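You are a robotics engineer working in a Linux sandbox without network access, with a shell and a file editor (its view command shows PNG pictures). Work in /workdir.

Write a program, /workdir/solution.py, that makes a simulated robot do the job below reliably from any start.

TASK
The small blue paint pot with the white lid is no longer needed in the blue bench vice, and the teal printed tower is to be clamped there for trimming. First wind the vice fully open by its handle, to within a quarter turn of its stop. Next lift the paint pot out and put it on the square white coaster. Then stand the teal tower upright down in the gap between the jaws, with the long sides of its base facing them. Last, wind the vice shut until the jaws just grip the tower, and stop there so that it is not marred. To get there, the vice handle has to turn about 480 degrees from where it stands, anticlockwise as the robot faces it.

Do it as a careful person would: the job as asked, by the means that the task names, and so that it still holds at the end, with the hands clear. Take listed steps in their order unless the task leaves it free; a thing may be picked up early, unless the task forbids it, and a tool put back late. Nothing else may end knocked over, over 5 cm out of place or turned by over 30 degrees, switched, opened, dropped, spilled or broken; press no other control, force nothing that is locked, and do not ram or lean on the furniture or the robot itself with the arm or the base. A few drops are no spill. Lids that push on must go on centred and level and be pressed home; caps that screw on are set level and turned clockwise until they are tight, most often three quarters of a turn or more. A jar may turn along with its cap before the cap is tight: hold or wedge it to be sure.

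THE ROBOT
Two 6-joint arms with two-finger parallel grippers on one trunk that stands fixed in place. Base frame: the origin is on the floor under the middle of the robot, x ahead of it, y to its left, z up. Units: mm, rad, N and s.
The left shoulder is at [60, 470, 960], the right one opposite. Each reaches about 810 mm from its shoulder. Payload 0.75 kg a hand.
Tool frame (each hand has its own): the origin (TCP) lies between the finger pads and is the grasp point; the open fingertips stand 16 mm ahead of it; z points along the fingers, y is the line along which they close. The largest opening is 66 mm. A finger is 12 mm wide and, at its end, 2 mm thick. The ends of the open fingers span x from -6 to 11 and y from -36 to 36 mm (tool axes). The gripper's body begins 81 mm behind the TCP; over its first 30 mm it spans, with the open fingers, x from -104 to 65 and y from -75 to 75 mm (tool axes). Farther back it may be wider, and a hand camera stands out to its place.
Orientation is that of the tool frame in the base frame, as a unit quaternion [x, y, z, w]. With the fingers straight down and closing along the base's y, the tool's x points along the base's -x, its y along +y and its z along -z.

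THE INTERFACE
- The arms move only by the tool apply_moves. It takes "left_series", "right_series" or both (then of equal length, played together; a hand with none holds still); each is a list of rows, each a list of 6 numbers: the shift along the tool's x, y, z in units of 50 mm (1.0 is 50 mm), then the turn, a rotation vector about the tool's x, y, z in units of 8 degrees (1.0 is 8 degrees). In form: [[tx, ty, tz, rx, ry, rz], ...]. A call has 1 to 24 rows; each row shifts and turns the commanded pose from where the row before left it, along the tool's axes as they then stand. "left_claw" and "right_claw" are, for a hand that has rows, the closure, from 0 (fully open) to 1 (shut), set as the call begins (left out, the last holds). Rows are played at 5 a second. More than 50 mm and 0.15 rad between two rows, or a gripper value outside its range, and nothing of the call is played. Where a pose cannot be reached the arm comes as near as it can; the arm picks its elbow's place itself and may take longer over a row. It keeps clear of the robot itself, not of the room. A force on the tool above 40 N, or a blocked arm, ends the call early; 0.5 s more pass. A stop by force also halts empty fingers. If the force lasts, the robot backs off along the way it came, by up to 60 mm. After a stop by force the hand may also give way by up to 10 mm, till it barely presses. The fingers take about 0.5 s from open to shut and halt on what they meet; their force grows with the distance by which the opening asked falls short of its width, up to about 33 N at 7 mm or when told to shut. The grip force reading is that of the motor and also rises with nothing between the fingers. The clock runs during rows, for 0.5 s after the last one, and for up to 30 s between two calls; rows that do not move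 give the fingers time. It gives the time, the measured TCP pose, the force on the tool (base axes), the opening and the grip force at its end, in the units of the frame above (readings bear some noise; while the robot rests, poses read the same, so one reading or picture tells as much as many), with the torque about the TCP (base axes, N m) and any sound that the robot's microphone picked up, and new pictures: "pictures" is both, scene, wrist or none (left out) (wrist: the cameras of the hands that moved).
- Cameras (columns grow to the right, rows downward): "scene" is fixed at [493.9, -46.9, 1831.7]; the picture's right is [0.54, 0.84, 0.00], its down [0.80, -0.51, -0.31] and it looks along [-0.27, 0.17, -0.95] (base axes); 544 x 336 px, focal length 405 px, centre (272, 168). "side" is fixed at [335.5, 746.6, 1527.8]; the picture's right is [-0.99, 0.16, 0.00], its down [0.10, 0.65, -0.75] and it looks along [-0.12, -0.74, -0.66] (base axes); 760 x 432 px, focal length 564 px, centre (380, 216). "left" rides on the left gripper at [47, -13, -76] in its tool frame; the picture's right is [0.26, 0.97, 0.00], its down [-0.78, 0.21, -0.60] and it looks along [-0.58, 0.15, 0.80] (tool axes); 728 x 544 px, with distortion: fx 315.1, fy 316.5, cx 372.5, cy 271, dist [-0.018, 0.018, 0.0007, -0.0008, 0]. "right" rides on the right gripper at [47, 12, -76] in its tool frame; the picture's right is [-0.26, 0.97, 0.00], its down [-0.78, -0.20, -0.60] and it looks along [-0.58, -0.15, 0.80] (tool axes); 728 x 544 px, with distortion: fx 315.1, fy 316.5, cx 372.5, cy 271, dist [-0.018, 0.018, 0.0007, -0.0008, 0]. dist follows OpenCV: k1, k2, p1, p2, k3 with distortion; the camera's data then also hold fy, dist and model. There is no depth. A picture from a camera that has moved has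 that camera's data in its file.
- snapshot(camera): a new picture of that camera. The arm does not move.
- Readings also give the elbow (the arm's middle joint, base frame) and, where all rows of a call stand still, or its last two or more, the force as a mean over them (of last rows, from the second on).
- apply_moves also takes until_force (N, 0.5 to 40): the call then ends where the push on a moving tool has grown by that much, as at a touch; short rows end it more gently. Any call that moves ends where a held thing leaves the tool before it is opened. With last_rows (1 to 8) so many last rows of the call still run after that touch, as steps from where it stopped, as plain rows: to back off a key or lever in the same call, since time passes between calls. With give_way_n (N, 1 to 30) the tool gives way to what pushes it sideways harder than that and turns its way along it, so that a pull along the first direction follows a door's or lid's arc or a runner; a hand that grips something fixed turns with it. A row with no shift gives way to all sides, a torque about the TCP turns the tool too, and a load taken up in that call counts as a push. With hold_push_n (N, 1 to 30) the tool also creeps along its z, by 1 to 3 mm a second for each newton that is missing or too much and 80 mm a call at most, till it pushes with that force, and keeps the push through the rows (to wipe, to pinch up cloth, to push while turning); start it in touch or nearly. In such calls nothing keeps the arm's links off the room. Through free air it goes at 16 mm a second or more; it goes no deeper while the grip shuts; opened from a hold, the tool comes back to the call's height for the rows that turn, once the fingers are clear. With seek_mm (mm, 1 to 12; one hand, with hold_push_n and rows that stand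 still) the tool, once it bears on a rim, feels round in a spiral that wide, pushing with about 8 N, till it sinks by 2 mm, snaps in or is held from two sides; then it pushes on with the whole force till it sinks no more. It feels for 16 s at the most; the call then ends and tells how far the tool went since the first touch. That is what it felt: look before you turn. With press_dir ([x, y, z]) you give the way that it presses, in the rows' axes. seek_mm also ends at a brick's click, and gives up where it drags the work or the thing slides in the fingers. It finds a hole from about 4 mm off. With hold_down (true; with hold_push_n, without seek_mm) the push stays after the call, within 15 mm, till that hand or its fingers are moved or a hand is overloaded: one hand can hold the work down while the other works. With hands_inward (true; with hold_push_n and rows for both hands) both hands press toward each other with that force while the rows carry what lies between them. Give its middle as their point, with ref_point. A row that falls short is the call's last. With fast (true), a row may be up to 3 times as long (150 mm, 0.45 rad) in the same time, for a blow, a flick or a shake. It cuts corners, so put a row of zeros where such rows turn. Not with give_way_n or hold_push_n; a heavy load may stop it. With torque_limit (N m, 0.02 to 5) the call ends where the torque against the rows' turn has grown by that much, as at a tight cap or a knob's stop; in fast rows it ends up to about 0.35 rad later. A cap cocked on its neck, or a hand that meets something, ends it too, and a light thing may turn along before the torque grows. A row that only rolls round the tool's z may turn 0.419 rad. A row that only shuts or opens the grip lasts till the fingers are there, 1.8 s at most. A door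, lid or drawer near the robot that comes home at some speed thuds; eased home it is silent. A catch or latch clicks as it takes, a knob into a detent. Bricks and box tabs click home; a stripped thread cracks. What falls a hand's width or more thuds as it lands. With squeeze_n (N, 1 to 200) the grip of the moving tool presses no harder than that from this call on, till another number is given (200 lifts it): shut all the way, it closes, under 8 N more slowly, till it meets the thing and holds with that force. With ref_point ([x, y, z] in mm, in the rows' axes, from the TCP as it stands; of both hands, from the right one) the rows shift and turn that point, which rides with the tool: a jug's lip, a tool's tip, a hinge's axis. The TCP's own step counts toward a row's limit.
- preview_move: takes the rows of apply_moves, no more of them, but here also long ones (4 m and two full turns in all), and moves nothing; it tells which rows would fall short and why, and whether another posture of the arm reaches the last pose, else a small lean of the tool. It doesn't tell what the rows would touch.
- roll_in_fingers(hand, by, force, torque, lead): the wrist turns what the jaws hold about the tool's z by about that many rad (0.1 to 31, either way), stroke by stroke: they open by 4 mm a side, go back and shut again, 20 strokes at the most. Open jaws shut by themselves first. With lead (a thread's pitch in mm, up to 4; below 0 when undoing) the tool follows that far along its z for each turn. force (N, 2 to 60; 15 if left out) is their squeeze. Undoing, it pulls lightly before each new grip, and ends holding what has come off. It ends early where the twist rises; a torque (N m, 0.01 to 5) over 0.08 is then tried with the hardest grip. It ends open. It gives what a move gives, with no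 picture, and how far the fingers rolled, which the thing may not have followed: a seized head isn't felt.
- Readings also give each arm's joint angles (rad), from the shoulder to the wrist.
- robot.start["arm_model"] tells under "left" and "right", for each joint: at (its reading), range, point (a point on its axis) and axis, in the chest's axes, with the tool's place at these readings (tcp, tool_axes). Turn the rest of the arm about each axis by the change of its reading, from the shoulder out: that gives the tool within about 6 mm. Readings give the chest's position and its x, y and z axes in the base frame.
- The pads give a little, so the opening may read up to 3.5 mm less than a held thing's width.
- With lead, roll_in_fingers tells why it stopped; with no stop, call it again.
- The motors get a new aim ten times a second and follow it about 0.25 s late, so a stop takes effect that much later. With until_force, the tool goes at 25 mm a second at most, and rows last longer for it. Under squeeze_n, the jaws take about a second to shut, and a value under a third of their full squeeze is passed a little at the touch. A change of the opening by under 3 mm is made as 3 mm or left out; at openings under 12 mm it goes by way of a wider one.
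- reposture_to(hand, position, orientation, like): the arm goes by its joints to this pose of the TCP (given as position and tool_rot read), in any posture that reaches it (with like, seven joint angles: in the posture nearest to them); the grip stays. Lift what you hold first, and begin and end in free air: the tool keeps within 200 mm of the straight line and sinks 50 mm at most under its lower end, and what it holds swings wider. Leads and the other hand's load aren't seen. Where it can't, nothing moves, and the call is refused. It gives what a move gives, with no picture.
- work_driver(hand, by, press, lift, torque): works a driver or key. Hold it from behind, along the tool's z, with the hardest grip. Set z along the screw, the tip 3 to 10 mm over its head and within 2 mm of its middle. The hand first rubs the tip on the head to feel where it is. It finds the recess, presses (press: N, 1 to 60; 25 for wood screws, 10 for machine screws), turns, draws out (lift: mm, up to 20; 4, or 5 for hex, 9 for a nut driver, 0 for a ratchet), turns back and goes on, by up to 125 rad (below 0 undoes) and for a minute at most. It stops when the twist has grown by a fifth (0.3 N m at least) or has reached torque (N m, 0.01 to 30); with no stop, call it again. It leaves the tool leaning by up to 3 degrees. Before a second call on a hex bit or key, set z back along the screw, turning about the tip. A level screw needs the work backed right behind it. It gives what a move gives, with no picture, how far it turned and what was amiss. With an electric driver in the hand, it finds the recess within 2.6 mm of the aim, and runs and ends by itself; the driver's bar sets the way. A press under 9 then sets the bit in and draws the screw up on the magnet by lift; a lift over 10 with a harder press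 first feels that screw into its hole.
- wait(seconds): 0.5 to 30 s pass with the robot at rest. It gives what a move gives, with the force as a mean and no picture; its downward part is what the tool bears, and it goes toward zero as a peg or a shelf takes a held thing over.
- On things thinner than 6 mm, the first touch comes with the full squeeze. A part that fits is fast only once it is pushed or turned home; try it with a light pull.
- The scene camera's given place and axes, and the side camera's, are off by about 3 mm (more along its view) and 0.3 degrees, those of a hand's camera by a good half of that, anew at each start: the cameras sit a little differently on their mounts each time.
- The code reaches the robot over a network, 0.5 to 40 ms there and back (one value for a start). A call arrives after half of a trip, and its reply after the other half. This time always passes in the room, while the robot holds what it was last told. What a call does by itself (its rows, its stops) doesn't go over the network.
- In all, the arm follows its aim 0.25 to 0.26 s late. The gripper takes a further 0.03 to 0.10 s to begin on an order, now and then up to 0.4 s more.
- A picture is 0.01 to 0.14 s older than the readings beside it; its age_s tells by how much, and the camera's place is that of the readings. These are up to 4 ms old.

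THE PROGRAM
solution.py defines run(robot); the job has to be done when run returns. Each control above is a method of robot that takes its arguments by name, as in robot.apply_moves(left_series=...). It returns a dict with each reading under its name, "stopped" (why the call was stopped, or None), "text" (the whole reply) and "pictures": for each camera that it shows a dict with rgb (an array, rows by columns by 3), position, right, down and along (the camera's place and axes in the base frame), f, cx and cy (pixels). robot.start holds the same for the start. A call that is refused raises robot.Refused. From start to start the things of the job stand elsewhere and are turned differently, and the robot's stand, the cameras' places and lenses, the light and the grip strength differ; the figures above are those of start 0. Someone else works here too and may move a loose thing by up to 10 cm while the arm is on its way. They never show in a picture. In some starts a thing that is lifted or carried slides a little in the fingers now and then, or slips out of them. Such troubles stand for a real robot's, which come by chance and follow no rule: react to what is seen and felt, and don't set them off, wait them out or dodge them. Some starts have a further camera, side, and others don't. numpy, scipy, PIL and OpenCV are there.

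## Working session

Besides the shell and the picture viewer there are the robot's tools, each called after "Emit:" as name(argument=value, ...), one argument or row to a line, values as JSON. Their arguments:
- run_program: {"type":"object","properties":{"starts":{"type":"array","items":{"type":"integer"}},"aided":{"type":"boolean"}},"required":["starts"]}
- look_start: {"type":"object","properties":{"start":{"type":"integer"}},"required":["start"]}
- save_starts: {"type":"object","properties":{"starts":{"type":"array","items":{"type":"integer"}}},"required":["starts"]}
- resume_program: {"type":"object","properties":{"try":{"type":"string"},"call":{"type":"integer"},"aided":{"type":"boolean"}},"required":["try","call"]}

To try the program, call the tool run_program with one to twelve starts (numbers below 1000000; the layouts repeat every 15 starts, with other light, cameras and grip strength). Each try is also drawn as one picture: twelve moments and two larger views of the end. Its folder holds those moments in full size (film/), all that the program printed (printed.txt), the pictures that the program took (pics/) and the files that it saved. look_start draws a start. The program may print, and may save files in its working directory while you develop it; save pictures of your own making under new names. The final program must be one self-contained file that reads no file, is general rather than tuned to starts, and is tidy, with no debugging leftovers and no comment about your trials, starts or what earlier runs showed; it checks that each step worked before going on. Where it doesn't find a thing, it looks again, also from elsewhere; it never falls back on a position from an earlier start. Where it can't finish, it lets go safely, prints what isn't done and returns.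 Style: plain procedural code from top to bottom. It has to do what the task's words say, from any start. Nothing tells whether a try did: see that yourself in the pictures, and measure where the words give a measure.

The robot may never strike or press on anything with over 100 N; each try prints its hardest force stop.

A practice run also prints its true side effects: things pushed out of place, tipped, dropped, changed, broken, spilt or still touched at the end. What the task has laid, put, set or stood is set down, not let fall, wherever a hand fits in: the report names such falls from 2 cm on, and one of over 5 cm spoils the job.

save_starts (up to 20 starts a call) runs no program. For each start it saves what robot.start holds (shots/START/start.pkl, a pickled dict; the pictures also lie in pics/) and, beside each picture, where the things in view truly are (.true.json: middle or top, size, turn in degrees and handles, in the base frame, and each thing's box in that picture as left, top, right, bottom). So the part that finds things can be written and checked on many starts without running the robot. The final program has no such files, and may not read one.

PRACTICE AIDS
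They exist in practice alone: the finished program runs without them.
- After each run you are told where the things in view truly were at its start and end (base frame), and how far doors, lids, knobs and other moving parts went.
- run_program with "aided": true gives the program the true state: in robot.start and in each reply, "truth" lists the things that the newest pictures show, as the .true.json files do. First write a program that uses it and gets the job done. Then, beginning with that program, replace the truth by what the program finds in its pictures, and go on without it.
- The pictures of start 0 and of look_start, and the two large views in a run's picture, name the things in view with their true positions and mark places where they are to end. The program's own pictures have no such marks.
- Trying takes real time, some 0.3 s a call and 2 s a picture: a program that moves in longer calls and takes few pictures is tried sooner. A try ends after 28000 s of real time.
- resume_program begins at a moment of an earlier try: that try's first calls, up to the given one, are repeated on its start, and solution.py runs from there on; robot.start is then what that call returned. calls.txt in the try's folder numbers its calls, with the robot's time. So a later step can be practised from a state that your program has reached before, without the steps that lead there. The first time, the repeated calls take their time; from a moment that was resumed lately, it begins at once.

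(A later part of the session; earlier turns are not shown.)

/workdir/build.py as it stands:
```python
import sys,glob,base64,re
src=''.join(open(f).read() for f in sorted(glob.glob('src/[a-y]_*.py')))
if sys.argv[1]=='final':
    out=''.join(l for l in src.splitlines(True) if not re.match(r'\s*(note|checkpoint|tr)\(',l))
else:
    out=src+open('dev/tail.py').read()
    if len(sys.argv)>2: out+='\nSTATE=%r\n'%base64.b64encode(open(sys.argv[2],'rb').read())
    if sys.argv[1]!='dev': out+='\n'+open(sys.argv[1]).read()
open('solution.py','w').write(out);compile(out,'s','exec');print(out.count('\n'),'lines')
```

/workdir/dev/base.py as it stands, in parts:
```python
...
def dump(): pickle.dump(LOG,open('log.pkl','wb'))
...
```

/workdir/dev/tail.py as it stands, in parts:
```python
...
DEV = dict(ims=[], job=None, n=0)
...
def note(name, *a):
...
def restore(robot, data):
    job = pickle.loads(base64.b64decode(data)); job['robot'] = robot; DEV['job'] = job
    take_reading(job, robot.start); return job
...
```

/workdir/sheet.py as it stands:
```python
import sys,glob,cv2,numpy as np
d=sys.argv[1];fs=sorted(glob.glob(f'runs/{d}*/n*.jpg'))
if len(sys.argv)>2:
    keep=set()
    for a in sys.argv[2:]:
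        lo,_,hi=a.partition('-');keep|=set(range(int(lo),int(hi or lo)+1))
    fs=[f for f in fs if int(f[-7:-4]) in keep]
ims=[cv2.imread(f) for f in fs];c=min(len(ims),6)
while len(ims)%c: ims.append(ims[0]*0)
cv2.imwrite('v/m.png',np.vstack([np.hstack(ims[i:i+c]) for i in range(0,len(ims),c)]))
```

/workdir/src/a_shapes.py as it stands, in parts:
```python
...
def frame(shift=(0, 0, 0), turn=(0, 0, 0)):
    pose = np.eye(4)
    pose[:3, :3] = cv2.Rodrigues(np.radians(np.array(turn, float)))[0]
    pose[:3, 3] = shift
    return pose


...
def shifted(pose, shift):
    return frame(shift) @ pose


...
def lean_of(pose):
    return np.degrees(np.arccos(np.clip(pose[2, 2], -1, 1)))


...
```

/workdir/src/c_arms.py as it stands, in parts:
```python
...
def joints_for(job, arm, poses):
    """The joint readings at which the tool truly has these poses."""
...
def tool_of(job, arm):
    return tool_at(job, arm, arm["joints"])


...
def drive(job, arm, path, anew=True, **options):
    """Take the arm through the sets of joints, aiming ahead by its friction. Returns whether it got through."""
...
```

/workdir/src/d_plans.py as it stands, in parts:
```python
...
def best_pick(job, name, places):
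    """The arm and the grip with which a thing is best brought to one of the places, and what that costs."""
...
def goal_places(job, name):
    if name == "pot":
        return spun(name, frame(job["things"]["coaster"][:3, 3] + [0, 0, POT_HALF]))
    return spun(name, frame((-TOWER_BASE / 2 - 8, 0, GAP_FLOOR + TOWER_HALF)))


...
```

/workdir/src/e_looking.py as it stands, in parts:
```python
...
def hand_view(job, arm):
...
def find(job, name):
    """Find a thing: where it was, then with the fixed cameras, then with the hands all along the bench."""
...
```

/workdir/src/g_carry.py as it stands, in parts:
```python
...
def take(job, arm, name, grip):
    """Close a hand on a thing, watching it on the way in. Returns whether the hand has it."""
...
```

```bash
cd /workdir && cut -c1-175 runs/014_start2/log.txt
```

```text
   5.7 survey 0.6 [485.4 -82.8 851.9   0.    0.   -0.1]
   5.7 #0 pot search [ 10.9   5.3 133.8]
   5.7 #1 tower search False
   5.7 #2 tower search [  34.8 -211.3   38.8]
   5.7 #3 coaster search [ 51.  191.    6.3]
  14.1 #4 vice left seen 404 share 0.72 [ -3.3   2.7 -14.3   4.7   0.6  -1.8] reach 70
  18.8 #5 vice left seen 311 share 0.83 [ 2.2 -1.2  0.1 -0.3 -0.3  0.6] reach 20
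  27.5 #6 vice right seen 453 share 0.78 [-12.2  -3.6  -4.8   3.9   1.9  -1.3] reach 70
  32.9 #7 vice right seen 253 share 0.67 [-0.4  1.1 -1.4 -0.3  0.7 -0.1] reach 19
  36.4 #8 vice right seen 242 share 0.82 [-0.4  0.7  0.1  0.  -0.   0.1] reach 9
  36.4 #9 crank  wound 480.2 backing 95
  36.4 TRUTH  handle 480.00 | pot [490.0, -75.0, 994.0] tilt 74 yaw -179.0 | coaster [530.0, 110.0, 863.0] tilt 0 yaw 180.0 | tower [530.0, -290.0, 899.0] tilt 0 yaw -90.0 | j
  39.1 #10 vice right seen 199 share 0.73 [-0.5  1.1 -0.1 -0.   0.   0.2] reach 7
  39.1 #11 crank  wound 480.0 backing 114
  52.9 knob 18.0 [ 1.6  2.   4.6  0.8 -0.5 -0.4]
  54.6 turn 420 behind 1.6 r 53.9 17.7 [6.1, 17.5, -1.4] [421.4]
  56.3 turn 360 behind 2.4 r 59.6 15.0 [1.7, 2.2, -12.5] [357.7]
  58.0 turn 300 behind -1.6 r 62.4 16.0 [-5.5, -14.1, -7.3] [304.1]
  59.8 turn 240 behind -2.7 r 63.3 16.0 [-5.1, -21.6, -5.1] [242.7]
  61.6 turn 180 behind -6.3 r 61.4 15.6 [-1.0, -1.8, 6.7] [183.9]
  63.3 turn 120 behind -2.8 r 62.1 14.6 [4.0, 20.3, -1.9] [123.9]
  65.0 turn 60 behind -0.2 r 58.5 15.3 [1.7, 17.2, -3.5] [60.1]
  66.1 turn 30 behind 3.6 r 60.0 15.0 [4.4, 14.8, -10.0] [26.1]
  74.7 #12 vice right seen 243 share 0.89 [ 0.2 -0.4  0.3 -0.  -0.  -0.1] reach 7
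  74.7 #13 crank  wound 24.9 backing 100
  74.7 TRUTH  handle 25.30 | pot [489.0, -75.0, 993.0] tilt 69 yaw -178.0 | coaster [530.0, 110.0, 863.0] tilt 0 yaw 180.0 | tower [530.0, -290.0, 899.0] tilt 0 yaw -90.0 | ja
  74.7 checkpoint open
  84.5 #14 coaster  seen 191 share 0.81 [-18.   -0.6  -1.1  -0.2   0.5  -0.8]
  92.1 #15 vice right seen 380 share 0.85 [-0.1 -0.3 -0.8 -0.2  0.2  0. ] reach 12
  92.1 #16 pot  seen 138 share 0.87 [-17.1   0.4  -2.2  -0.   -2.8   0. ]
  92.1 TRUTH  handle 25.30 | pot [489.0, -75.0, 993.0] tilt 69 yaw -178.0 | coaster [530.0, 110.0, 863.0] tilt 0 yaw 180.0 | tower [530.0, -290.0, 899.0] tilt 0 yaw -90.0 | ja
  92.1 in place? pot -39.3 -184.7 94.8 67.9 [ 0.4 -0.  -0.9]
  92.1 pick pot 0 13.6 right
 100.6 #17 vice right seen 257 share 0.71 [-0.5 -0.1  0.4  0.  -0.1 -0. ] reach 11
 100.6 #18 pot  seen 160 share 0.92 [-0.6 -0.9  0.8 -0.1  1.3  0.3]
 103.9 #19 vice right seen 249 share 0.65 [-0.   0.   0.1  0.   0.1 -0.1] reach 12
 103.9 #20 pot  seen 177 share 0.75 [-0.5  0.9  0.7  0.   0.  -0. ]
 110.4 gripped pot 37.1 [ 1.2 -0.   1.7 -0.1  0.  -0.1]
 113.8 #21 vice right seen 249 share 0.53 [ 0.1 -0.4 -0.2 -0.   0.  -0.1] reach 15
 113.8 #22 held pot seen 151 share 0.13 [ 4.4  0.1 -1.1  0.1 -1.4  0.2] 37.1
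 113.8 #23 held pot seen 147 share 0.15 [ 4.8 -0.7 -0.6  0.1 -3.7  0.1] 37.1
 113.8 #24 held pot seen 138 share 0.24 [ 2.6  0.5  1.8 -0.1  9.  -0.1] 37.1
 113.8 #25 held pot seen 154 share 0.24 [  5.9  -1.    0.3   0.1 -10.1   0.1] 37.1
 113.8 #26 held pot seen 103 share 0.16 [-4.1  0.6 -2.4  0.1 16.   0.2] 37.1
 113.8 deliver right inf 12.0
 126.4 #27 held pot seen 146 share 0.27 [ 0.9 -0.1  0.6 -0.  -6.6  0.1] 37.1
 126.4 #28 held pot seen 141 share 0.29 [ 1.5 -0.2  0.2 -0.1 -6.6  0.1] 37.1
 126.4 #29 held pot seen 131 share 0.26 [ 2.4 -0.2  2.1  0.1  9.9  0.2] 37.1
 126.4 #30 held pot seen 151 share 0.17 [  1.   -0.7   1.    0.1 -23.1   0.2] 37.1
 126.4 #31 held pot seen 115 share 0.27 [-5.1  0.2 -4.2 -0.1  5.6 -0.2] 37.1
 131.2 #32 vice left seen 327 share 0.89 [-0.9 -0.1 -0.4 -0.  -0.1  0.1] reach 17
 131.2 #33 pot  seen 91 share 0.36 [-3.  -5.8  1.6 -0.6 -2.9  3.5]
 131.2 #34 pot search False
 140.6 deliver right inf 12.0
 146.7 #35 held pot seen 135 share 0.17 [ 0.9 -0.1 -0.1  0.1  0.2  0.3] 37.1
 146.7 #36 held pot seen 146 share 0.28 [ 0.4 -0.6  1.4  0.1 -6.6  0.2] 37.1
 146.7 #37 held pot seen 113 share 0.13 [-1.1 -0.   0.2  0.  11.2 -0.1] 37.1
 146.7 #38 held pot seen 153 share 0.16 [  1.3  -0.6   0.6   0.  -22.9  -0.1] 37.1
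 146.7 #39 held pot seen 116 share 0.20 [-4.4 -0.1 -6.3  0.   8.2  0.1] 37.1
 151.0 #40 vice left seen 200 share 0.83 [ 0.1  0.1 -0.1 -0.  -0.1 -0.1] reach 9
 151.0 #41 pot  seen 114 share 0.47 [ 1.3 -9.6 -1.2  0.6 -2.1  2.1]
 151.0 #42 pot search False
 159.6 deliver right inf 12.0
 164.4 #43 held pot seen 134 share 0.15 [ 0.5  0.1 -0.1  0.1  0.3  0.2] 37.1
 164.4 #44 held pot seen 138 share 0.28 [ 1.2 -0.4  0.4  0.1 -6.8  0.2] 37.1
 164.4 #45 held pot seen 133 share 0.18 [ 1.8 -0.2  3.   0.   5.9 -0. ] 37.1
 164.4 #46 held pot seen 153 share 0.15 [  1.7  -0.4   0.6  -0.1 -20.9  -0.5] 37.1
 164.4 #47 held pot seen 125 share 0.23 [-5.4 -0.1 -3.6 -0.   5.3 -0.2] 37.1
 168.7 #48 vice left seen 176 share 0.77 [ 0.1 -0.1 -0.2  0.  -0.1  0. ] reach 9
 168.7 #49 pot  seen 103 share 0.53 [  0.8 -10.   -2.3   2.4  -0.3  -0.6]
 168.7 #50 pot search False
 177.7 deliver right inf 12.0
 182.5 #51 held pot seen 138 share 0.19 [ 0.5  0.2  0.4  0.  -0.1  0. ] 37.1
 182.5 #52 held pot seen 146 share 0.29 [ 0.5 -0.4  1.3  0.  -6.7  0. ] 37.1
 182.5 #53 held pot seen 131 share 0.16 [-0.1  0.1  1.  -0.2  6.6 -0.3] 37.1
 182.5 #54 held pot seen 151 share 0.21 [  1.   -0.8   1.2   0.2 -23.    0.1] 37.1
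 182.5 #55 held pot seen 117 share 0.23 [-4.6  0.2 -5.8  0.1  7.6  0.2] 37.1
 186.8 #56 vice left seen 188 share 0.78 [-0.2 -0.   0.   0.   0.1 -0. ] reach 9
 186.8 #57 pot  seen 114 share 0.50 [  1.1 -10.   -0.3  -2.3  -0.3   1.2]
 186.8 #58 pot search False
 195.4 deliver right inf 12.0
 200.2 #59 held pot seen 134 share 0.16 [ 0.4  0.1 -0.3  0.   0.2  0.2] 37.1
 200.2 #60 held pot seen 137 share 0.24 [ 1.1 -0.4 -0.1  0.  -6.5  0.1] 37.1
 200.2 #61 held pot seen 133 share 0.19 [ 1.8 -0.2  2.   0.  10.8  0. ] 37.1
 200.2 #62 held pot seen 143 share 0.16 [  1.4  -0.4   0.2   0.  -21.4  -0.2] 37.1
 200.2 #63 held pot seen 119 share 0.23 [-5.8  0.1 -3.3  0.   4.8  0.1] 37.1
 204.6 #64 vice left seen 173 share 0.73 [ 0.   0.1 -0.   0.  -0.   0.1] reach 9
 204.6 #65 pot  seen 96 share 0.52 [  0.3 -10.   -2.2   1.   -2.1   2. ]
 204.6 #66 pot search False
 213.7 deliver right inf 12.0
 219.7 #67 held pot seen 129 share 0.16 [ 1.4  0.  -0.6  0.1  0.8  0.2] 37.1
 219.7 #68 held pot seen 141 share 0.30 [ 1.7 -0.5  0.1  0.  -6.5  0.2] 37.1
 219.7 #69 held pot seen 129 share 0.25 [ 1.9 -0.2  2.   0.  11.  -0. ] 37.1
 219.7 #70 held pot seen 147 share 0.17 [  2.2  -0.4   0.3  -0.1 -20.5  -0.7] 37.1
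 219.7 #71 held pot seen 108 share 0.28 [-4.4  0.1 -6.8 -0.   8.6  0.1] 37.1
 224.4 #72 vice left seen 324 share 0.85 [-0.2 -0.1  0.  -0.   0.   0. ] reach 10
 224.4 #73 pot  seen 115 share 0.44 [  4.4 -11.1  -0.6   2.8  -1.8   2. ]
 224.4 #74 pot search False
 233.3 deliver right inf 12.0
 239.2 #75 held pot seen 134 share 0.16 [ 0.9  0.1  0.   0.1 -1.2  0.1] 37.1
 239.2 #76 held pot seen 137 share 0.28 [ 2.2 -0.6 -0.8 -0.  -6.6 -0.1] 37.1
 239.2 #77 held pot seen 122 share 0.23 [ 1.7 -0.1  2.  -0.  11.7  0. ] 37.1
 239.2 #78 held pot seen 151 share 0.18 [  1.6  -0.6   0.4   0.1 -21.5  -0.1] 37.1
 239.2 #79 held pot seen 113 share 0.22 [-4.6  0.1 -7.  -0.1  8.5  0. ] 37.1
 243.9 #80 vice left seen 323 share 0.87 [-0.4  0.1  0.2  0.   0.   0. ] reach 9
 243.9 #81 pot  seen 114 share 0.42 [  3.  -10.5  -2.3   2.3  -1.3   1.5]
 243.9 #82 pot search False
 252.8 deliver right inf 12.0
 258.7 #83 held pot seen 137 share 0.18 [ 0.7 -0.   0.3 -0.1 -2.8 -0.2] 37.1
 258.7 #84 held pot seen 135 share 0.28 [ 2.2 -0.4 -1.  -0.  -6.4 -0.1] 37.1
 258.7 #85 held pot seen 129 share 0.26 [ 2.8 -0.4  0.8  0.  11.4  0. ] 37.1
 258.7 #86 held pot seen 148 share 0.17 [  0.8  -0.8   0.9   0.1 -23.    0.2] 37.1
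 258.7 #87 held pot seen 118 share 0.28 [-5.6  0.2 -3.1 -0.   4.8 -0. ] 37.1
 263.4 #88 vice left seen 317 share 0.89 [-0.5 -0.3  0.4 -0.2 -0.  -0. ] reach 9
 263.4 #89 pot  seen 110 share 0.42 [  2.2 -11.3  -1.5   0.9  -1.6   1.8]
 263.4 #90 pot search False
 272.4 deliver right inf 12.0
 278.3 #91 held pot seen 139 share 0.18 [ 0.1 -0.1  0.9 -0.1 -3.  -0.3] 37.1
 278.3 #92 held pot seen 141 share 0.31 [ 1.3 -0.2  0.2 -0.  -6.7  0.2] 37.1
 278.3 #93 held pot seen 129 share 0.24 [ 2.2 -0.3  1.5 -0.  11.7 -0.1] 37.1
 278.3 #94 held pot seen 147 share 0.12 [  1.7  -0.8   0.1   0.1 -21.6   0.2] 37.1
 278.3 #95 held pot seen 113 share 0.28 [-5.2  0.1 -4.4 -0.1  6.  -0.1] 37.1
 283.1 #96 vice left seen 320 share 0.89 [-0.2  0.2  0.   0.  -0.   0. ] reach 9
 283.1 #97 pot  seen 117 share 0.43 [ 2.6 -8.4 -2.3  3.  -1.4  1.6]
 283.1 #98 pot search False
 292.1 deliver right inf 12.0
 298.0 #99 held pot seen 134 share 0.19 [ 0.4  0.   0.9  0.  -2.9 -0.2] 37.1
 298.0 #100 held pot seen 135 share 0.27 [ 2.5 -0.3 -1.1 -0.  -6.1 -0. ] 37.1
 298.0 #101 held pot seen 127 share 0.25 [ 2.6 -0.1  1.1  0.1 11.3  0. ] 37.1
 298.0 #102 held pot seen 150 share 0.17 [  1.3  -0.5   1.    0.  -21.4  -0.4] 37.1
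 298.0 #103 held pot seen 115 share 0.30 [-5.3  0.3 -3.6 -0.1  5.1 -0.1] 37.1
 302.7 #104 vice left seen 320 share 0.88 [-0.4  0.   0.2 -0.  -0.  -0. ] reach 9
 302.7 #105 pot  seen 118 share 0.44 [  2.7 -10.3  -1.4   1.4  -1.7   2. ]
 302.7 #106 pot search False
 311.4 deliver right inf 12.0
 318.2 #107 held pot seen 135 share 0.16 [ 0.7  0.4 -0.2 -0.   0.5  0.1] 37.1
 318.2 #108 held pot seen 140 share 0.25 [ 1.1 -0.2  0.4  0.1 -6.6  0.1] 37.1
 318.2 #109 held pot seen 138 share 0.20 [ 1.9  0.2  3.1  0.   7.  -0.1] 37.1
 318.2 #110 held pot seen 149 share 0.21 [  1.4  -0.3   0.8   0.1 -21.4  -0. ] 37.1
 318.2 #111 held pot seen 121 share 0.23 [-5.2 -0.3 -3.3  0.1  4.8  0.1] 37.1
 322.5 #112 vice left seen 210 share 0.81 [ 0.4  0.1 -0.5  0.1 -0.   0.1] reach 9
 322.5 #113 pot  seen 115 share 0.46 [  1.6 -10.2  -0.9   2.3  -2.8   2.3]
 322.5 #114 pot search False
 331.2 deliver right inf 12.0
 337.8 #115 held pot seen 133 share 0.18 [ 1.2  0.3 -0.3  0.1 -2.4  0.1] 37.1
 337.8 #116 held pot seen 137 share 0.30 [ 1.9 -0.2 -0.4 -0.  -6.8  0. ] 37.1
 337.8 #117 held pot seen 129 share 0.24 [ 2.4 -0.3  1.4  0.1 10.8  0.1] 37.1
 337.8 #118 held pot seen 148 share 0.19 [  1.9  -0.3   0.5   0.  -20.1  -0.2] 37.1
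 337.8 #119 held pot seen 118 share 0.30 [-5.5  0.2 -3.1 -0.1  4.5 -0.2] 37.1
 342.5 #120 vice left seen 300 share 0.92 [-0.3  0.3 -0.1  0.1 -0.1 -0. ] reach 9
 342.5 #121 pot  seen 117 share 0.43 [  2.2 -10.4  -2.1   1.4  -1.7   1.9]
 342.5 #122 pot search False
 351.7 deliver right 1.9 inf
 367.8 #123 vice right seen 222 share 0.66 [ 0.2 -0.5 -0.1 -0.1 -0.  -0.1] reach 40
 367.8 #124 held pot seen 142 share 0.20 [ 4.4 -0.8 -0.6  0.2 -1.4  0.4] 37.1
 367.8 #125 held pot seen 142 share 0.21 [ 4.6 -1.  -0.5  0.1 -2.6  0. ] 37.1
 367.8 #126 held pot seen 130 share 0.29 [ 3.1 -0.3  1.3  0.1 11.1  0.1] 37.1
 367.8 #127 held pot seen 147 share 0.28 [  6.2  -1.    0.7   0.1 -10.7   0.4] 37.1
 367.8 #128 held pot seen 106 share 0.15 [-4.7  0.4 -0.8 -0.  15.9 -0. ] 37.1
 376.3 #129 vice right seen 192 share 0.66 [-0.5  0.5  0.4  0.1 -0.  -0. ] reach 15
 376.3 #130 held pot seen 145 share 0.19 [ 4.4 -0.7 -0.4  0.2 -1.   0.2] 37.1
 376.3 #131 held pot seen 144 share 0.24 [ 4.8 -0.9 -0.3  0.1 -3.   0.1] 37.1
 376.3 #132 held pot seen 133 share 0.29 [ 3.1 -0.4  1.7  0.2 10.2  0.3] 37.1
 376.3 #133 held pot seen 147 share 0.28 [ 5.9 -1.   0.3 -0.  -7.9 -0.2] 37.1
 376.3 #134 held pot seen 107 share 0.15 [-5.3  0.4 -0.1 -0.  15.9 -0.1] 37.1
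 384.3 down [ 0.8  1.2  3.2  0.1 -0.9  0.1] [2.5, 9.4, 12.3]
 397.6 #135 coaster  seen 179 share 0.80 [-0.6 -0.2  0.5  0.1 -0.3 -0.1]
 405.1 #136 vice right seen 370 share 0.87 [ 0.2  0.  -0.6  0.  -0.1  0. ] reach 11
 405.1 #137 pot  seen 137 share 0.80 [ -8.9  -1.1   1.4  -0.3 -17.5   0.6]
 405.1 TRUTH  handle 25.40 | pot [484.0, -74.0, 991.0] tilt 48 yaw -177.0 | coaster [530.0, 110.0, 863.0] tilt 0 yaw 180.0 | tower [530.0, -290.0, 899.0] tilt 0 yaw -90.0 | ja
 405.1 in place? pot -47.5 -185.6 95.7 50.4 [ 0.6  0.  -0.8]
 405.1 pick pot 0 24.3 right
 417.7 #138 vice right seen 376 share 0.91 [ 0.8 -1.2 -0.3 -0.1  0.2  0.1] reach 13
 417.7 #139 pot  seen 162 share 0.96 [ 2.5  2.  -2.5  0.3 -2.2 -0.3]
 421.2 #140 vice right seen 367 share 0.86 [ 0.6 -0.7 -0.4 -0.   0.1  0.1] reach 9
 421.2 #141 pot  seen 174 share 0.87 [ 0.6 -0.  -0.8 -0.1 -0.1  0.1]
 426.9 gripped pot 36.0 [-0.  -1.7 -2.6 -0.7  0.1  0.5]
 430.3 #142 vice right seen 150 share 0.87 [ 0.3 -0.4 -0.3 -0.   0.   0.1] reach 8
 430.3 #143 held pot seen 149 share 0.86 [-0.4 -0.5  0.2 -0.2 -0.6 -0. ] 35.7
 430.3 deliver right inf 22.1
 443.2 #144 vice right seen 147 share 0.91 [ 0.4 -0.3  0.2  0.  -0.1 -0.1] reach 18
 443.2 #145 held pot seen 131 share 0.83 [0.  0.3 0.2 0.  0.1 0.2] 35.7
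 450.4 #146 vice left seen 44 share 1.00 [ 0.1 -0.1  0.5 -0.1 -0.1  0. ] reach 39
 450.4 #147 pot  seen 60 share 0.27 [ 1.5  1.3  0.7 -0.1 -1.6  2.3]
 450.4 #148 pot search False
 461.8 deliver right inf 21.1
 471.8 #149 vice right seen 126 share 0.87 [-0.1 -0.2  0.5  0.2 -0.  -0.1] reach 14
 471.8 #150 held pot seen 149 share 0.83 [-0.2 -0.2 -0.6  0.2 -0.2 -0.3] 35.7
 480.2 #151 pot  seen 86 share 0.20 [ 0.2 -0.  -2.3  2.5  1.1 -0.7]
 480.2 #152 pot search False
 492.3 deliver right inf 21.2
 495.6 #153 vice right seen 147 share 0.82 [ 0.2 -0.4  0.3  0.1 -0.  -0.1] reach 13
 495.6 #154 held pot seen 148 share 0.80 [ 0.   0.2 -0.3  0.1 -0.   0.1] 35.7
 504.0 #155 pot  seen 76 share 0.22 [ 1.8  0.3  0.5  1.8  0.8 -0.5]
 504.0 #156 pot search False
 516.1 deliver right inf 21.0
 519.4 #157 vice right seen 133 share 0.81 [-0.2 -0.2  0.   0.1  0.1 -0. ] reach 13
 519.4 #158 held pot seen 151 share 0.82 [ 0.1 -0.2  0.5  0.1 -0.1  0. ] 35.7
 527.9 #159 vice left seen 60 share 0.65 [ 0.  -0.2  0.3 -0.1 -0.  -0. ] reach 52
 527.9 #160 pot  seen 83 share 0.20 [-1.2 -0.4  0.1  1.9  0.8 -0.9]
 527.9 #161 pot search False
 540.6 deliver right inf 21.1
 544.2 #162 vice right seen 134 share 0.83 [ 0.2 -0.7  0.  -0.1  0.  -0.1] reach 13
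 544.2 #163 held pot seen 146 share 0.84 [ 0.1 -0.1 -0.4  0.2 -0.3 -0. ] 35.7
 552.6 #164 vice left seen 57 share 0.73 [ 0.4  0.1  0.5 -0.1 -0.1  0.1] reach 30
 552.6 #165 pot  seen 113 share 0.16 [-0.9  1.6 -0.2  0.6  0.3 -2. ]
 552.6 #166 pot search False
 565.1 deliver right inf 21.0
 568.6 #167 vice right seen 134 share 0.83 [-0.1  0.1 -0.   0.1  0.1 -0. ] reach 13
 568.6 #168 held pot seen 149 share 0.80 [ 0.2  0.1 -0.4  0.1 -0.1 -0.1] 35.7
 577.1 #169 vice left seen 66 share 0.78 [ 0.2 -0.   0.2 -0.1  0.   0. ] reach 28
 577.1 #170 pot  seen 72 share 0.22 [-0.2 -0.2 -2.7  1.7  0.7 -0.9]
 577.1 #171 pot search False
 589.4 deliver right inf 19.1
 601.2 #172 vice right seen 264 share 0.80 [-0.  -0.3 -0.4 -0.1 -0.  -0. ] reach 13
 601.2 #173 held pot seen 143 share 0.80 [-0.   0.1  0.5 -0.2 -0.1  0.1] 35.4
 608.9 #174 vice left seen 183 share 0.97 [-1.  -1.2 -1.6 -0.  -0.2 -0. ] reach 25
 608.9 #175 pot  seen 74 share 0.26 [-1.5 -1.3 -1.4 -0.1 -0.7 -1. ]
 608.9 #176 pot search False
 621.0 deliver right inf 19.1
 625.7 #177 vice right seen 279 share 0.80 [ 0.1 -0.1 -0.  -0.  -0.  -0. ] reach 11
 625.7 #178 held pot seen 141 share 0.81 [ 0.2 -0.1 -0.3  0.1 -0.3  0. ] 35.4
 633.3 #179 vice left seen 135 share 0.93 [-0.6 -0.6 -0.5 -0.   0.  -0.1] reach 24
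 633.3 #180 pot  seen 76 share 0.28 [-1.8 -0.5 -0.3  0.2  1.3 -1. ]
 633.3 #181 pot search False
 645.3 deliver right inf 19.0
 656.8 #182 vice right seen 127 share 0.84 [ 0.1 -0.2 -0.   0.1 -0.  -0. ] reach 14
 656.8 #183 held pot seen 147 share 0.81 [-0.1  0.1 -0.6  0.1 -0.4 -0.1] 35.4
 664.8 #184 vice left seen 61 share 0.83 [-0.1 -0.1 -0.   0.   0.  -0. ] reach 29
 664.8 #185 pot  seen 77 share 0.41 [-0.6  1.3  1.8 -2.  -0.8  2.5]
 664.8 #186 pot search False
 675.1 deliver right inf 19.0
 679.8 #187 vice right seen 136 share 0.77 [-0.1  0.1 -0.2  0.   0.1  0. ] reach 13
 679.8 #188 held pot seen 150 share 0.83 [ 0.1 -0.2 -0.   0.  -0.2  0.1] 35.4
 688.0 #189 vice left seen 111 share 0.78 [ 0.2 -0.1  0.3 -0.1  0.1 -0. ] reach 21
 688.0 #190 pot  seen 87 share 0.26 [ 0.   2.   2.4 -4.3 -1.8  1.9]
 688.0 #191 pot search False
 698.5 deliver right inf 18.5
 705.0 #192 vice right seen 390 share 0.65 [-0.3 -0.1  0.8 -0.  -0.1  0. ] reach 12
 705.0 #193 held pot seen 145 share 0.83 [-0.2  0.1  0.2  0.1 -0.3  0.1] 35.4
 714.0 #194 vice left seen 373 share 0.89 [ 1.2  1.3 -0.4  0.2 -0.2  0. ] reach 13
 714.0 #195 pot  seen 90 share 0.70 [-0.3  0.4  5.1 -0.4 -0.1 -0.6]
 717.3 #196 vice left seen 343 share 0.91 [ 0.3 -0.5 -0.2  0.2 -0.2  0. ] reach 11
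 717.3 #197 pot  seen 103 share 0.64 [ 0.2 -1.2  1.2 -1.1 -0.3  0.9]
 726.3 gripped pot 39.1 [-2.8 -0.2  0.3 -0.2  0.2 -0.4]
 737.4 #198 vice left seen 178 share 0.95 [-0.1 -0.2 -0.   0.   0.   0.1] reach 12
 737.4 #199 held pot seen 127 share 0.65 [ 1.8 -0.3  2.  -1.3 -1.1  0.3] 39.1
 737.4 #200 held pot seen 127 share 0.64 [ 1.7 -0.2  2.2 -1.3 -1.   0.4] 39.1
 737.4 #201 held pot seen 127 share 0.64 [ 1.7 -0.2  2.2 -1.3 -1.   0.4] 39.1
 737.4 #202 held pot seen 127 share 0.65 [ 1.7 -0.2  2.1 -1.3 -1.   0.4] 39.1
 737.4 #203 held pot seen 127 share 0.65 [ 1.7 -0.2  2.1 -1.3 -1.   0.3] 39.1
 737.4 deliver left 0.0 inf
 753.1 #204 held pot seen 123 share 0.83 [ 0.4 -0.3 -0.8 -0.2 -0.4  0. ] 39.1
 757.7 #205 held pot seen 131 share 0.75 [ 0.1  0.3 -0.3 -0.2  0.1  0.1] 39.1
 762.9 down [ 0.5 -0.5 -3.2 -0.2 -0.1  0.2] [4.8, -2.4, 7.7]
 770.8 #206 vice left seen 19 share 0.89 [-0.2  0.6 -0.3  0.1  0.1  0. ] reach 17
 770.8 #207 coaster  seen 170 share 0.79 [ 1.9 -0.2  1.3  0.  -0.2  0.1]
 773.3 #208 pot  seen 125 share 0.90 [ 2.1 -0.  -0.7  0.  -0.8  0. ]
 773.3 TRUTH  handle 25.40 | pot [525.0, 209.0, 891.0] tilt 0 yaw 61.0 | coaster [530.0, 110.0, 863.0] tilt 0 yaw 180.0 | tower [530.0, -290.0, 899.0] tilt 0 yaw -90.0 | jaw 0
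 773.3 in place? pot -2.2 99.8 -7.6 0.8 [-0.5 -0.9 -0. ]
 773.3 pick pot 0 0.0 left
 779.9 #209 pot  seen 170 share 0.86 [-1.5  0.1 -1.8 -0.1  0.2 -0. ]
 783.2 #210 pot  seen 176 share 0.82 [-0.2 -0.4  0.3  0.2  0.4  0. ]
 792.9 gripped pot 36.0 [-3.1  0.7 -6.4  0.2  0.6 -0.2]
 796.3 #211 held pot seen 112 share 0.73 [ 0.1  0.1 -0.6 -0.1  0.3 -0.1] 36.0
 796.3 #212 held pot seen 112 share 0.73 [ 0.1  0.1 -0.6 -0.1  0.3 -0.1] 36.0
 796.3 #213 held pot seen 112 share 0.73 [ 0.1  0.1 -0.6 -0.1  0.3 -0.1] 36.0
 796.3 #214 held pot seen 112 share 0.35 [  2.6   0.    1.7  -0.  -12.5   0. ] 36.0
 796.3 #215 held pot seen 129 share 0.46 [-0.6 -0.2 -1.8  0.3  4.2 -0.1] 36.0
 796.3 deliver left 0.4 inf
 813.0 #216 held pot seen 97 share 0.72 [ 0.3 -0.1 -0.4  0.  -0.   0.1] 36.0
 813.0 #217 held pot seen 96 share 0.74 [ 0.3 -0.1 -0.4  0.  -0.   0. ] 36.0
 813.0 #218 held pot seen 97 share 0.73 [ 0.3 -0.1 -0.4  0.  -0.   0.1] 36.0
 813.0 #219 held pot seen 98 share 0.35 [  2.5  -0.3   2.    0.  -12.8  -0. ] 36.0
 813.0 #220 held pot seen 110 share 0.49 [-0.2 -0.1 -1.6  0.2  3.8 -0.1] 36.0
 813.0 #221 coaster  seen 102 share 0.97 [ 0.7 -0.6 -0.7 -0.2 -0.   0.1]
 822.1 #222 vice left seen 182 share 0.86 [ 0.2  0.3  0.  -0.1  0.1  0.1] reach 16
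 822.1 #223 held pot seen 99 share 0.79 [-0.2  0.   0.2 -0.  -0.2 -0.1] 36.0
 822.1 #224 coaster  seen 102 share 0.97 [-1.  -0.5 -1.2 -0.1 -0.1 -0. ]
 829.6 down [ 1.6  1.3 -2.1 -0.  -0.4  0.2] [27.2, -12.7, 0.2]
 839.6 #225 vice left seen 26 share 0.79 [-0.1  0.3 -0.1  0.1  0.1 -0. ] reach 13
 839.6 #226 coaster  seen 146 share 0.78 [ 0.8  1.   0.6  0.1  0.2 -0.2]
 841.7 #227 vice left seen 83 share 0.85 [-0.6 -0.  -0.2  0.1  0.1 -0.1] reach 14
 841.7 #228 pot  seen 113 share 0.84 [ 2.3  2.8 -2.9 -0.4 -0.   0. ]
 841.7 TRUTH  handle 25.40 | pot [532.0, 113.0, 897.0] tilt 0 yaw -104.0 | coaster [530.0, 110.0, 863.0] tilt 0 yaw 180.0 | tower [530.0, -290.0, 899.0] tilt 0 yaw -90.0 | jaw
 841.7 in place? pot 1.8 2.8 -1.6 0.4 [ 0.3  1.  -0. ]
 841.7 checkpoint pot
 849.6 #229 vice right seen 76 share 0.57 [-0.6 -0.2 -0.5 -0.2  0.1  0.1] reach 16
 849.6 #230 tower  seen 117 share 0.84 [ 1.5  0.9 -0.6  0.   0.1  5.2]
 849.6 TRUTH  handle 25.40 | pot [532.0, 113.0, 897.0] tilt 0 yaw -104.0 | coaster [530.0, 110.0, 863.0] tilt 0 yaw 180.0 | tower [530.0, -290.0, 899.0] tilt 0 yaw -90.0 | jaw
 849.6 in place? tower 55.3 -210.4 -68.8 0.2 [-1.  0.  0.]
 849.6 pick tower 0 0.0 right
 853.4 #231 vice right seen 95 share 0.79 [-1.  -0.1 -1.4 -0.2  0.3  0.1] reach 63
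 853.4 #232 tower  seen 161 share 0.99 [-1.2 -0.4 -0.3 -0.2  0.2  0.3]
 856.6 #233 vice right seen 72 share 0.68 [-0.4  0.7 -0.2  0.   0.   0.2] reach 70
 856.6 #234 tower  seen 168 share 1.00 [-0.3 -0.2  0.8 -0.1  0.2 -0. ]
 865.3 gripped tower 41.1 [ 1.  -0.7  0.9  0.5  0.  -0.5]
 868.7 #235 held tower seen 151 share 0.88 [-0.2 -0.4 -0.4  0.3 -0.1  0.2] 41.1
 868.7 deliver right 0.0 inf
 879.1 #236 vice right seen 201 share 0.73 [-0.1  0.1  0.4  0.1 -0.1 -0.1] reach 19
 879.1 #237 held tower seen 156 share 0.87 [-0.3 -0.3  0.  -0.   0.5 -0.1] 41.1
 880.3 deliver right 0.0 inf
 887.6 #238 vice right seen 159 share 0.76 [ 0.1  0.2  0.3  0.1 -0.1 -0. ] reach 15
 887.6 #239 held tower seen 153 share 0.89 [ 0.1 -0.  -0.1 -0.1  0.  -0. ] 41.1
 893.6 #240 vice right seen 281 share 0.60 [ 0.   0.6 -0.   0.   0.   0.1] reach 13
 893.6 #241 held tower seen 101 share 0.84 [ 0.5 -0.1 -0.4 -0.  -0.1  0.4] 41.1
 901.6 down [ 1.6  0.9 -0.2  0.2 -0.5  0.3] [4.8, 8.7, 10.5]
 910.9 #242 vice right seen 439 share 0.93 [ 0.5 -0.2  0.7  0.1 -0.2 -0.1] reach 10
 910.9 #243 tower  seen 80 share 0.97 [ 2.5  2.  -1.6 -0.5 -0.  -0.3]
 910.9 TRUTH  handle 25.40 | pot [532.0, 113.0, 897.0] tilt 0 yaw -104.0 | coaster [530.0, 110.0, 863.0] tilt 0 yaw 180.0 | tower [478.0, -79.0, 967.0] tilt 0 yaw -89.0 | jaw 
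 910.9 in place? tower 2.5 2.0 -1.6 0.5 [-1.  0. -0.]
 910.9 checkpoint tower
 917.1 #244 vice right seen 262 share 0.85 [-0.4  0.5  0.5  0.  -0.1  0.1] reach 8
 917.1 #245 crank  wound 25.3 backing 90
 919.5 #246 vice right seen 152 share 0.86 [-0.4  0.4 -0.1 -0.   0.   0.2] reach 7
 919.5 #247 crank  wound 25.4 backing 56
 933.2 knob 15.6 [-1.5 -1.2 -2.7 -0.4  0.1 -0.1]
 935.4 turn 85 behind 4.0 r 60.5 15.0 [-2.5, -15.2, -0.5] [82.4]
 937.1 turn 145 behind -1.6 r 60.3 15.0 [-3.0, -20.2, 0.5] [148.5]
 938.9 turn 205 behind 7.1 r 58.9 15.0 [7.0, 21.4, -6.4] [199.7]
 940.6 turn 265 behind 1.9 r 58.6 14.6 [3.7, 20.5, -2.1] [263.8]
 942.3 turn 325 behind 1.6 r 60.3 15.0 [4.5, 18.6, -2.8] [323.0]
 944.5 turn 385 behind 1.4 r 63.4 13.6 [-5.3, -11.2, 3.7] [378.2]
 946.2 turn 445 behind 6.3 r 63.9 14.3 [-3.2, -18.2, -3.3] [439.8]
 947.9 turn 505 behind -0.9 r 59.6 15.0 [-3.4, -19.0, 0.3] [507.9]
 949.8 turn 565 behind 6.6 r 57.5 14.3 [7.3, 20.2, -5.3] [562.3]
 951.5 turn 625 behind 2.3 r 57.7 14.6 [4.4, 19.8, -2.3] [623.3]
 953.3 turn 685 behind -0.5 r 59.7 14.6 [5.7, 19.7, -3.7] [684.9]
 955.5 turn 745 behind 0.8 r 63.1 13.6 [-7.2, -14.9, 3.3] [739.5]
 957.2 turn 805 behind 4.4 r 61.9 14.6 [-1.2, -17.7, 0.2] [801.3]
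 958.9 turn 865 behind -0.0 r 60.1 15.0 [-3.6, -17.0, -0.9] [866.3]
 960.6 turn 925 behind 6.8 r 58.8 14.6 [8.5, 21.5, -5.3] [920.6]
 962.3 turn 985 behind 1.6 r 58.4 14.6 [4.8, 19.9, -2.0] [983.7]
 964.0 turn 1045 behind 1.4 r 60.6 15.0 [5.9, 20.7, -4.5] [1044.4]
 965.7 turn 1105 behind 2.5 r 62.7 13.9 [-6.9, -11.9, 5.1] [1098.4]
 967.5 turn 1165 behind 7.5 r 64.1 14.3 [-2.4, -18.8, -3.7] [1157.8]
 969.2 turn 1225 behind -0.9 r 59.0 15.3 [-3.4, -18.7, 0.4] [1225.2]
 970.9 turn 1285 behind 6.8 r 59.9 15.3 [9.7, 21.3, -5.8] [1277.8]
 972.6 turn 1345 behind 2.0 r 58.1 14.6 [5.6, 19.2, -1.5] [1343.2]
 974.3 turn 1405 behind -0.4 r 60.0 14.6 [5.6, 18.7, -2.3] [1404.6]
 976.6 turn 1465 behind 0.8 r 61.9 13.9 [-8.1, -14.3, 2.7] [1461.3]
 978.3 turn 1525 behind 6.0 r 62.2 14.6 [-2.8, -19.1, -2.3] [1519.8]
 980.0 turn 1585 behind -0.8 r 60.5 14.6 [-4.8, -19.8, 0.0] [1588.3]
 981.8 turn 1645 behind 7.1 r 58.7 14.6 [9.1, 21.3, -6.0] [1640.1]
 982.9 turn 1669 behind 5.5 r 59.0 15.0 [7.0, 20.9, -3.9] [1664.2]
 985.5 feel 1671.5 15.0 [6.4, 21.3, -1.9] [1669.3]
 986.2 feel 1674.0 15.0 [5.3, 20.9, -1.8] [1671.0]
 986.9 feel 1676.5 14.6 [5.1, 21.7, -1.8] [1673.0]
 987.6 feel 1679.0 15.0 [5.3, 21.6, -3.3] [1675.0]
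 988.3 feel 1681.5 15.0 [5.4, 20.1, -1.7] [1678.5]
 989.0 feel 1684.0 15.0 [5.0, 21.1, -1.8] [1680.8]
 989.9 feel 1686.5 15.0 [4.7, 21.1, -0.7] [1684.0]
 990.6 feel 1689.0 15.0 [6.0, 20.0, -1.8] [1685.7]
 991.3 feel 1691.5 15.0 [3.7, 20.3, -1.8] [1688.2]
 992.0 feel 1694.0 15.0 [4.8, 20.7, -2.5] [1691.5]
 992.7 feel 1696.5 15.0 [4.8, 20.1, -2.2] [1693.0]
 993.4 feel 1699.0 15.3 [5.6, 20.3, -1.7] [1695.6]
 994.1 feel 1701.5 15.3 [4.2, 21.6, -1.9] [1696.9]
 994.8 feel 1704.0 15.3 [4.7, 21.0, -1.1] [1698.9]
 995.5 feel 1706.5 15.6 [6.7, 22.1, -1.7] [1701.6]
 996.2 feel 1709.0 15.6 [7.1, 23.6, -0.4] [1703.2]
 997.0 feel 1711.5 15.6 [9.0, 28.1, -2.0] [1704.8]
 998.2 feel 1714.0 18.7 [7.1, 19.3, -5.5] [1705.4]
 999.6 feel 1716.5 23.1 [7.6, 24.5, -3.4] [1705.9]
1008.4 #248 vice right seen 281 share 0.79 [-0.2  0.3  0.1 -0.  -0.1  0. ] reach 7
1008.4 #249 crank  wound 1706.2 backing 103
1014.5 #250 vice right seen 373 share 0.86 [-0.   0.  -0.5 -0.1  0.1 -0.1] reach 10
1014.5 #251 tower  seen 53 share 0.94 [10.5  0.4 -0.4  0.   0.5 -0. ]
1014.5 TRUTH  handle 1705.90 | pot [532.0, 113.0, 897.0] tilt 0 yaw -104.0 | coaster [530.0, 110.0, 863.0] tilt 0 yaw 180.0 | tower [489.0, -79.0, 967.0] tilt 0 yaw -90.0 | ja
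1014.5 in place? tower 13.0 2.3 -2.0 0.7 [-1.  0.  0.]
1021.9 #252 vice left seen 28 share 0.62 [-0.2  0.2 -0.   0.   0.  -0. ] reach 12
1021.9 #253 coaster  seen 150 share 0.77 [-0.9  0.4 -0.   0.1  0.2  0.1]
1024.0 #254 vice left seen 58 share 0.76 [-0.1  0.4 -0.3  0.2  0.1 -0. ] reach 12
1024.0 #255 pot  seen 117 share 0.83 [-0.1 -0.2 -0.2  0.1 -0.   0. ]
1024.0 TRUTH  handle 1705.90 | pot [532.0, 113.0, 897.0] tilt 0 yaw -104.0 | coaster [530.0, 110.0, 863.0] tilt 0 yaw 180.0 | tower [489.0, -79.0, 967.0] tilt 0 yaw -90.0 | ja
1024.0 in place? pot 2.6 2.2 -1.8 0.3 [ 0.3  1.  -0. ]
1024.0 checkpoint pot
```

View /workdir/runs/014_start2/film.png

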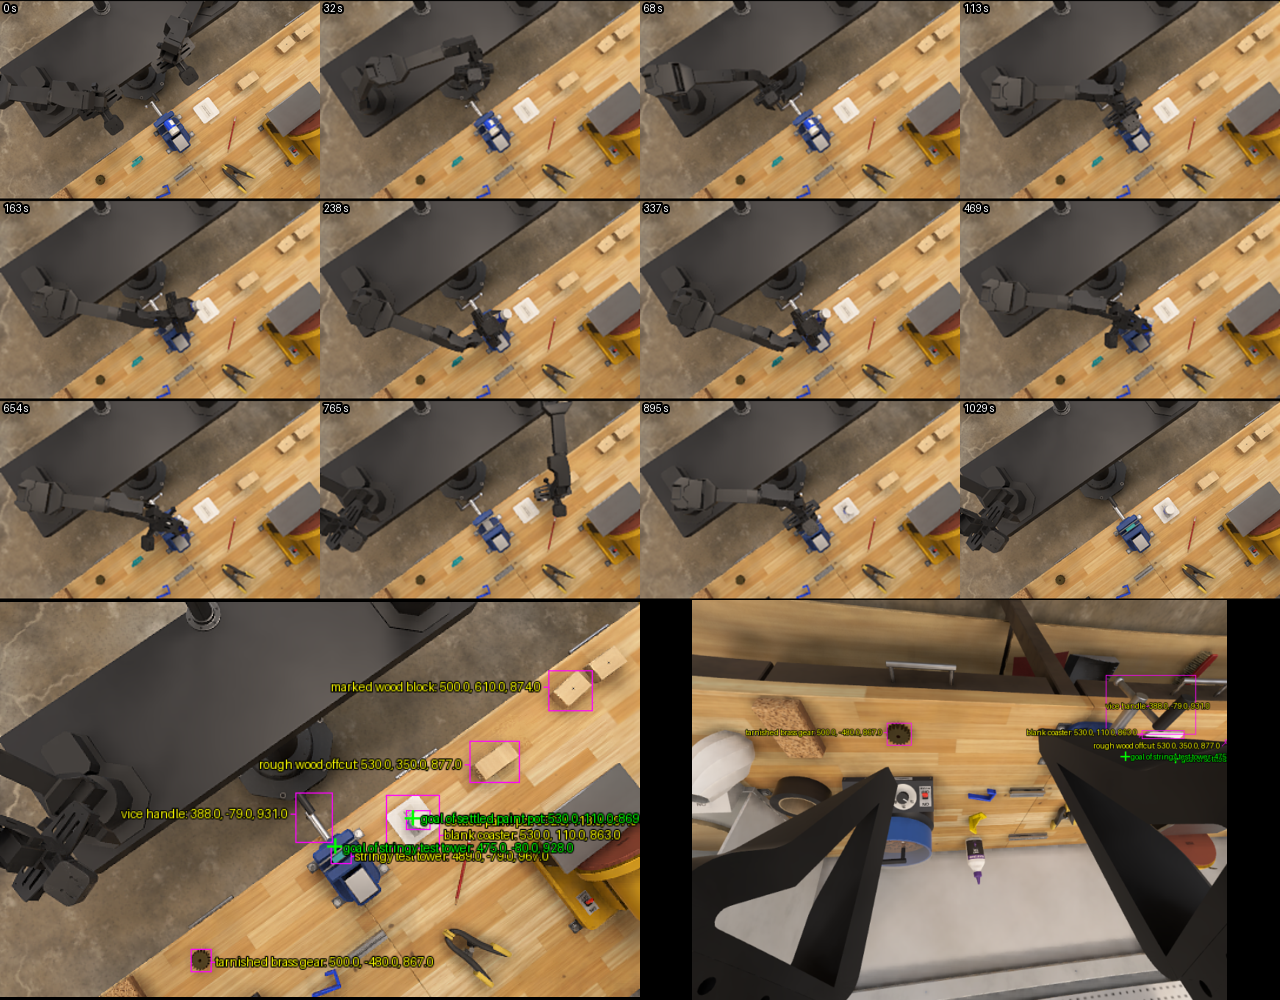

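```bash
cd /workdir && python3 sheet.py 014 20 22 26 33 41 49 143 147 151 155 195 199
```

```text
(no output)
```

View /workdir/v/m.png

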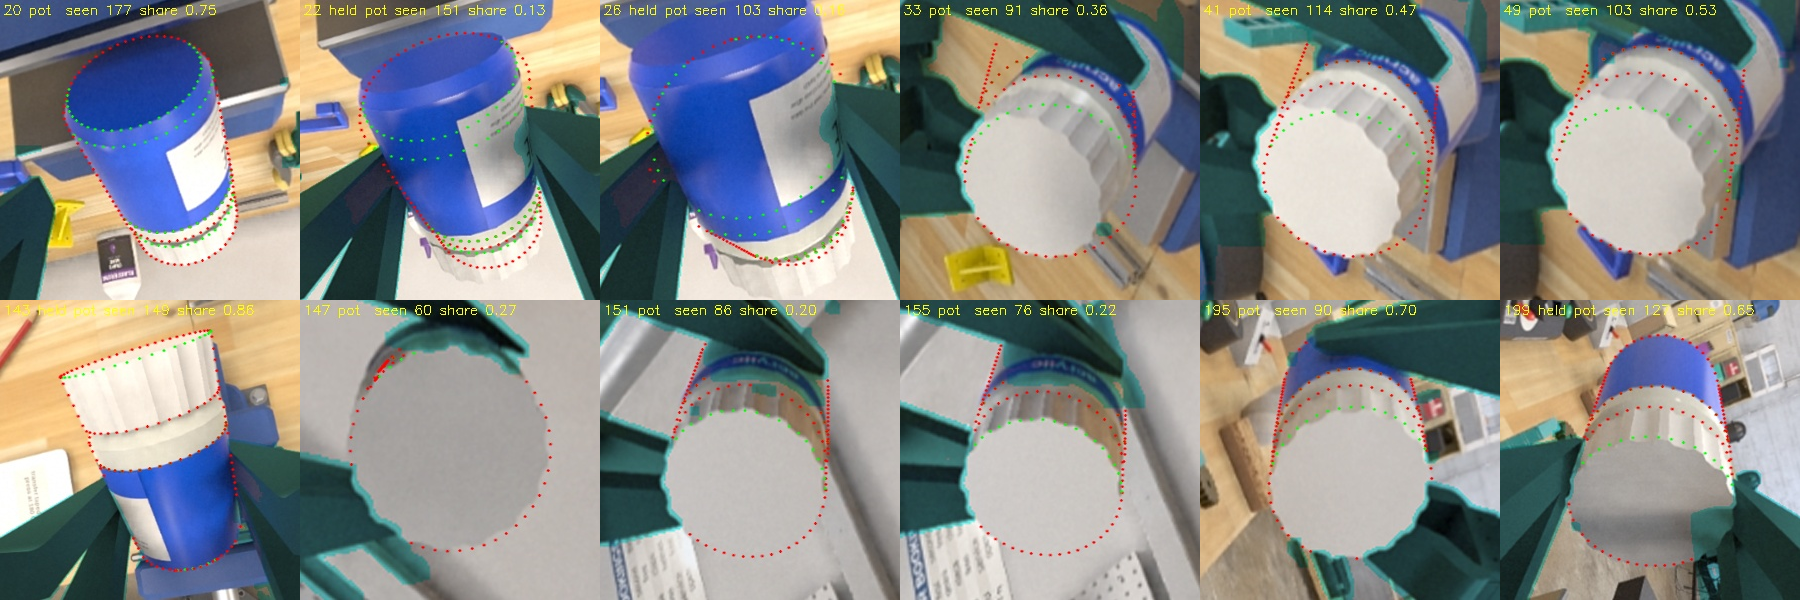

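```bash
cd /workdir && grep wait runs/014_start2/calls.txt; cat >> dev/tail.py <<'EOF'
_check_grip = check_grip
def check_grip(job, arm, view):
    pickle.dump(dict(job={k: v for k, v in job.items() if k != 'robot'}, hand=arm['hand']), open('held%03d.pkl' % DEV['n'], 'wb'))
    out = _check_grip(job, arm, view)
    p = tool_of(job, arm) @ arm['grip']
    for t in job['reply'].get('truth') or []:
        if t['name'].endswith(arm['held']):
            V = np.array([x for x in job['reply']['truth'] if x['name'] == 'vice handle'][0]['pivot']) if any(x['name'] == 'vice handle' for x in job['reply']['truth']) else None
            note('   est', p[:3, 3], 'tilt %.0f' % lean_of(p), 'true', t['centre'], t['tilt'], t['yaw'], V)
    return out
EOF
cat > dev/x7.py <<'EOF'
def T(job):
    t={x['name'].split()[-1]:x for x in job['reply']['truth']}['pot'];return t['centre'],t['tilt'],t['yaw']
def run(robot):
    job=restore(robot,STATE);L,R=job['arms']['left'],job['arms']['right']
    job['things']['coaster']=frame((34,190,6));find(job,'pot')
    c,arm,g=best_pick(job,'pot',goal_places(job,'pot'));note(g,T(job))
    take(job,arm,'pot',g);note('took',T(job),tool_of(job,arm)[:3,3])
    t0=tool_of(job,arm)
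    for h in (2,4,6,8,10,14,20,30,45,62):
        drive(job,arm,joints_for(job,arm,shifted(t0,(0,0,h)))[None],anew=False);note(h,T(job),tool_of(job,arm)[:3,3]-t0[:3,3],arm['opening'])
    check_grip(job,arm,hand_view(job,arm))
EOF
python3 build.py dev/x7.py runs/014_start2/open.pkl
```

```text
40 76.1 s wait
355 842.9 s wait
404 912.2 s wait
478 1025.2 s wait
1465 lines
```

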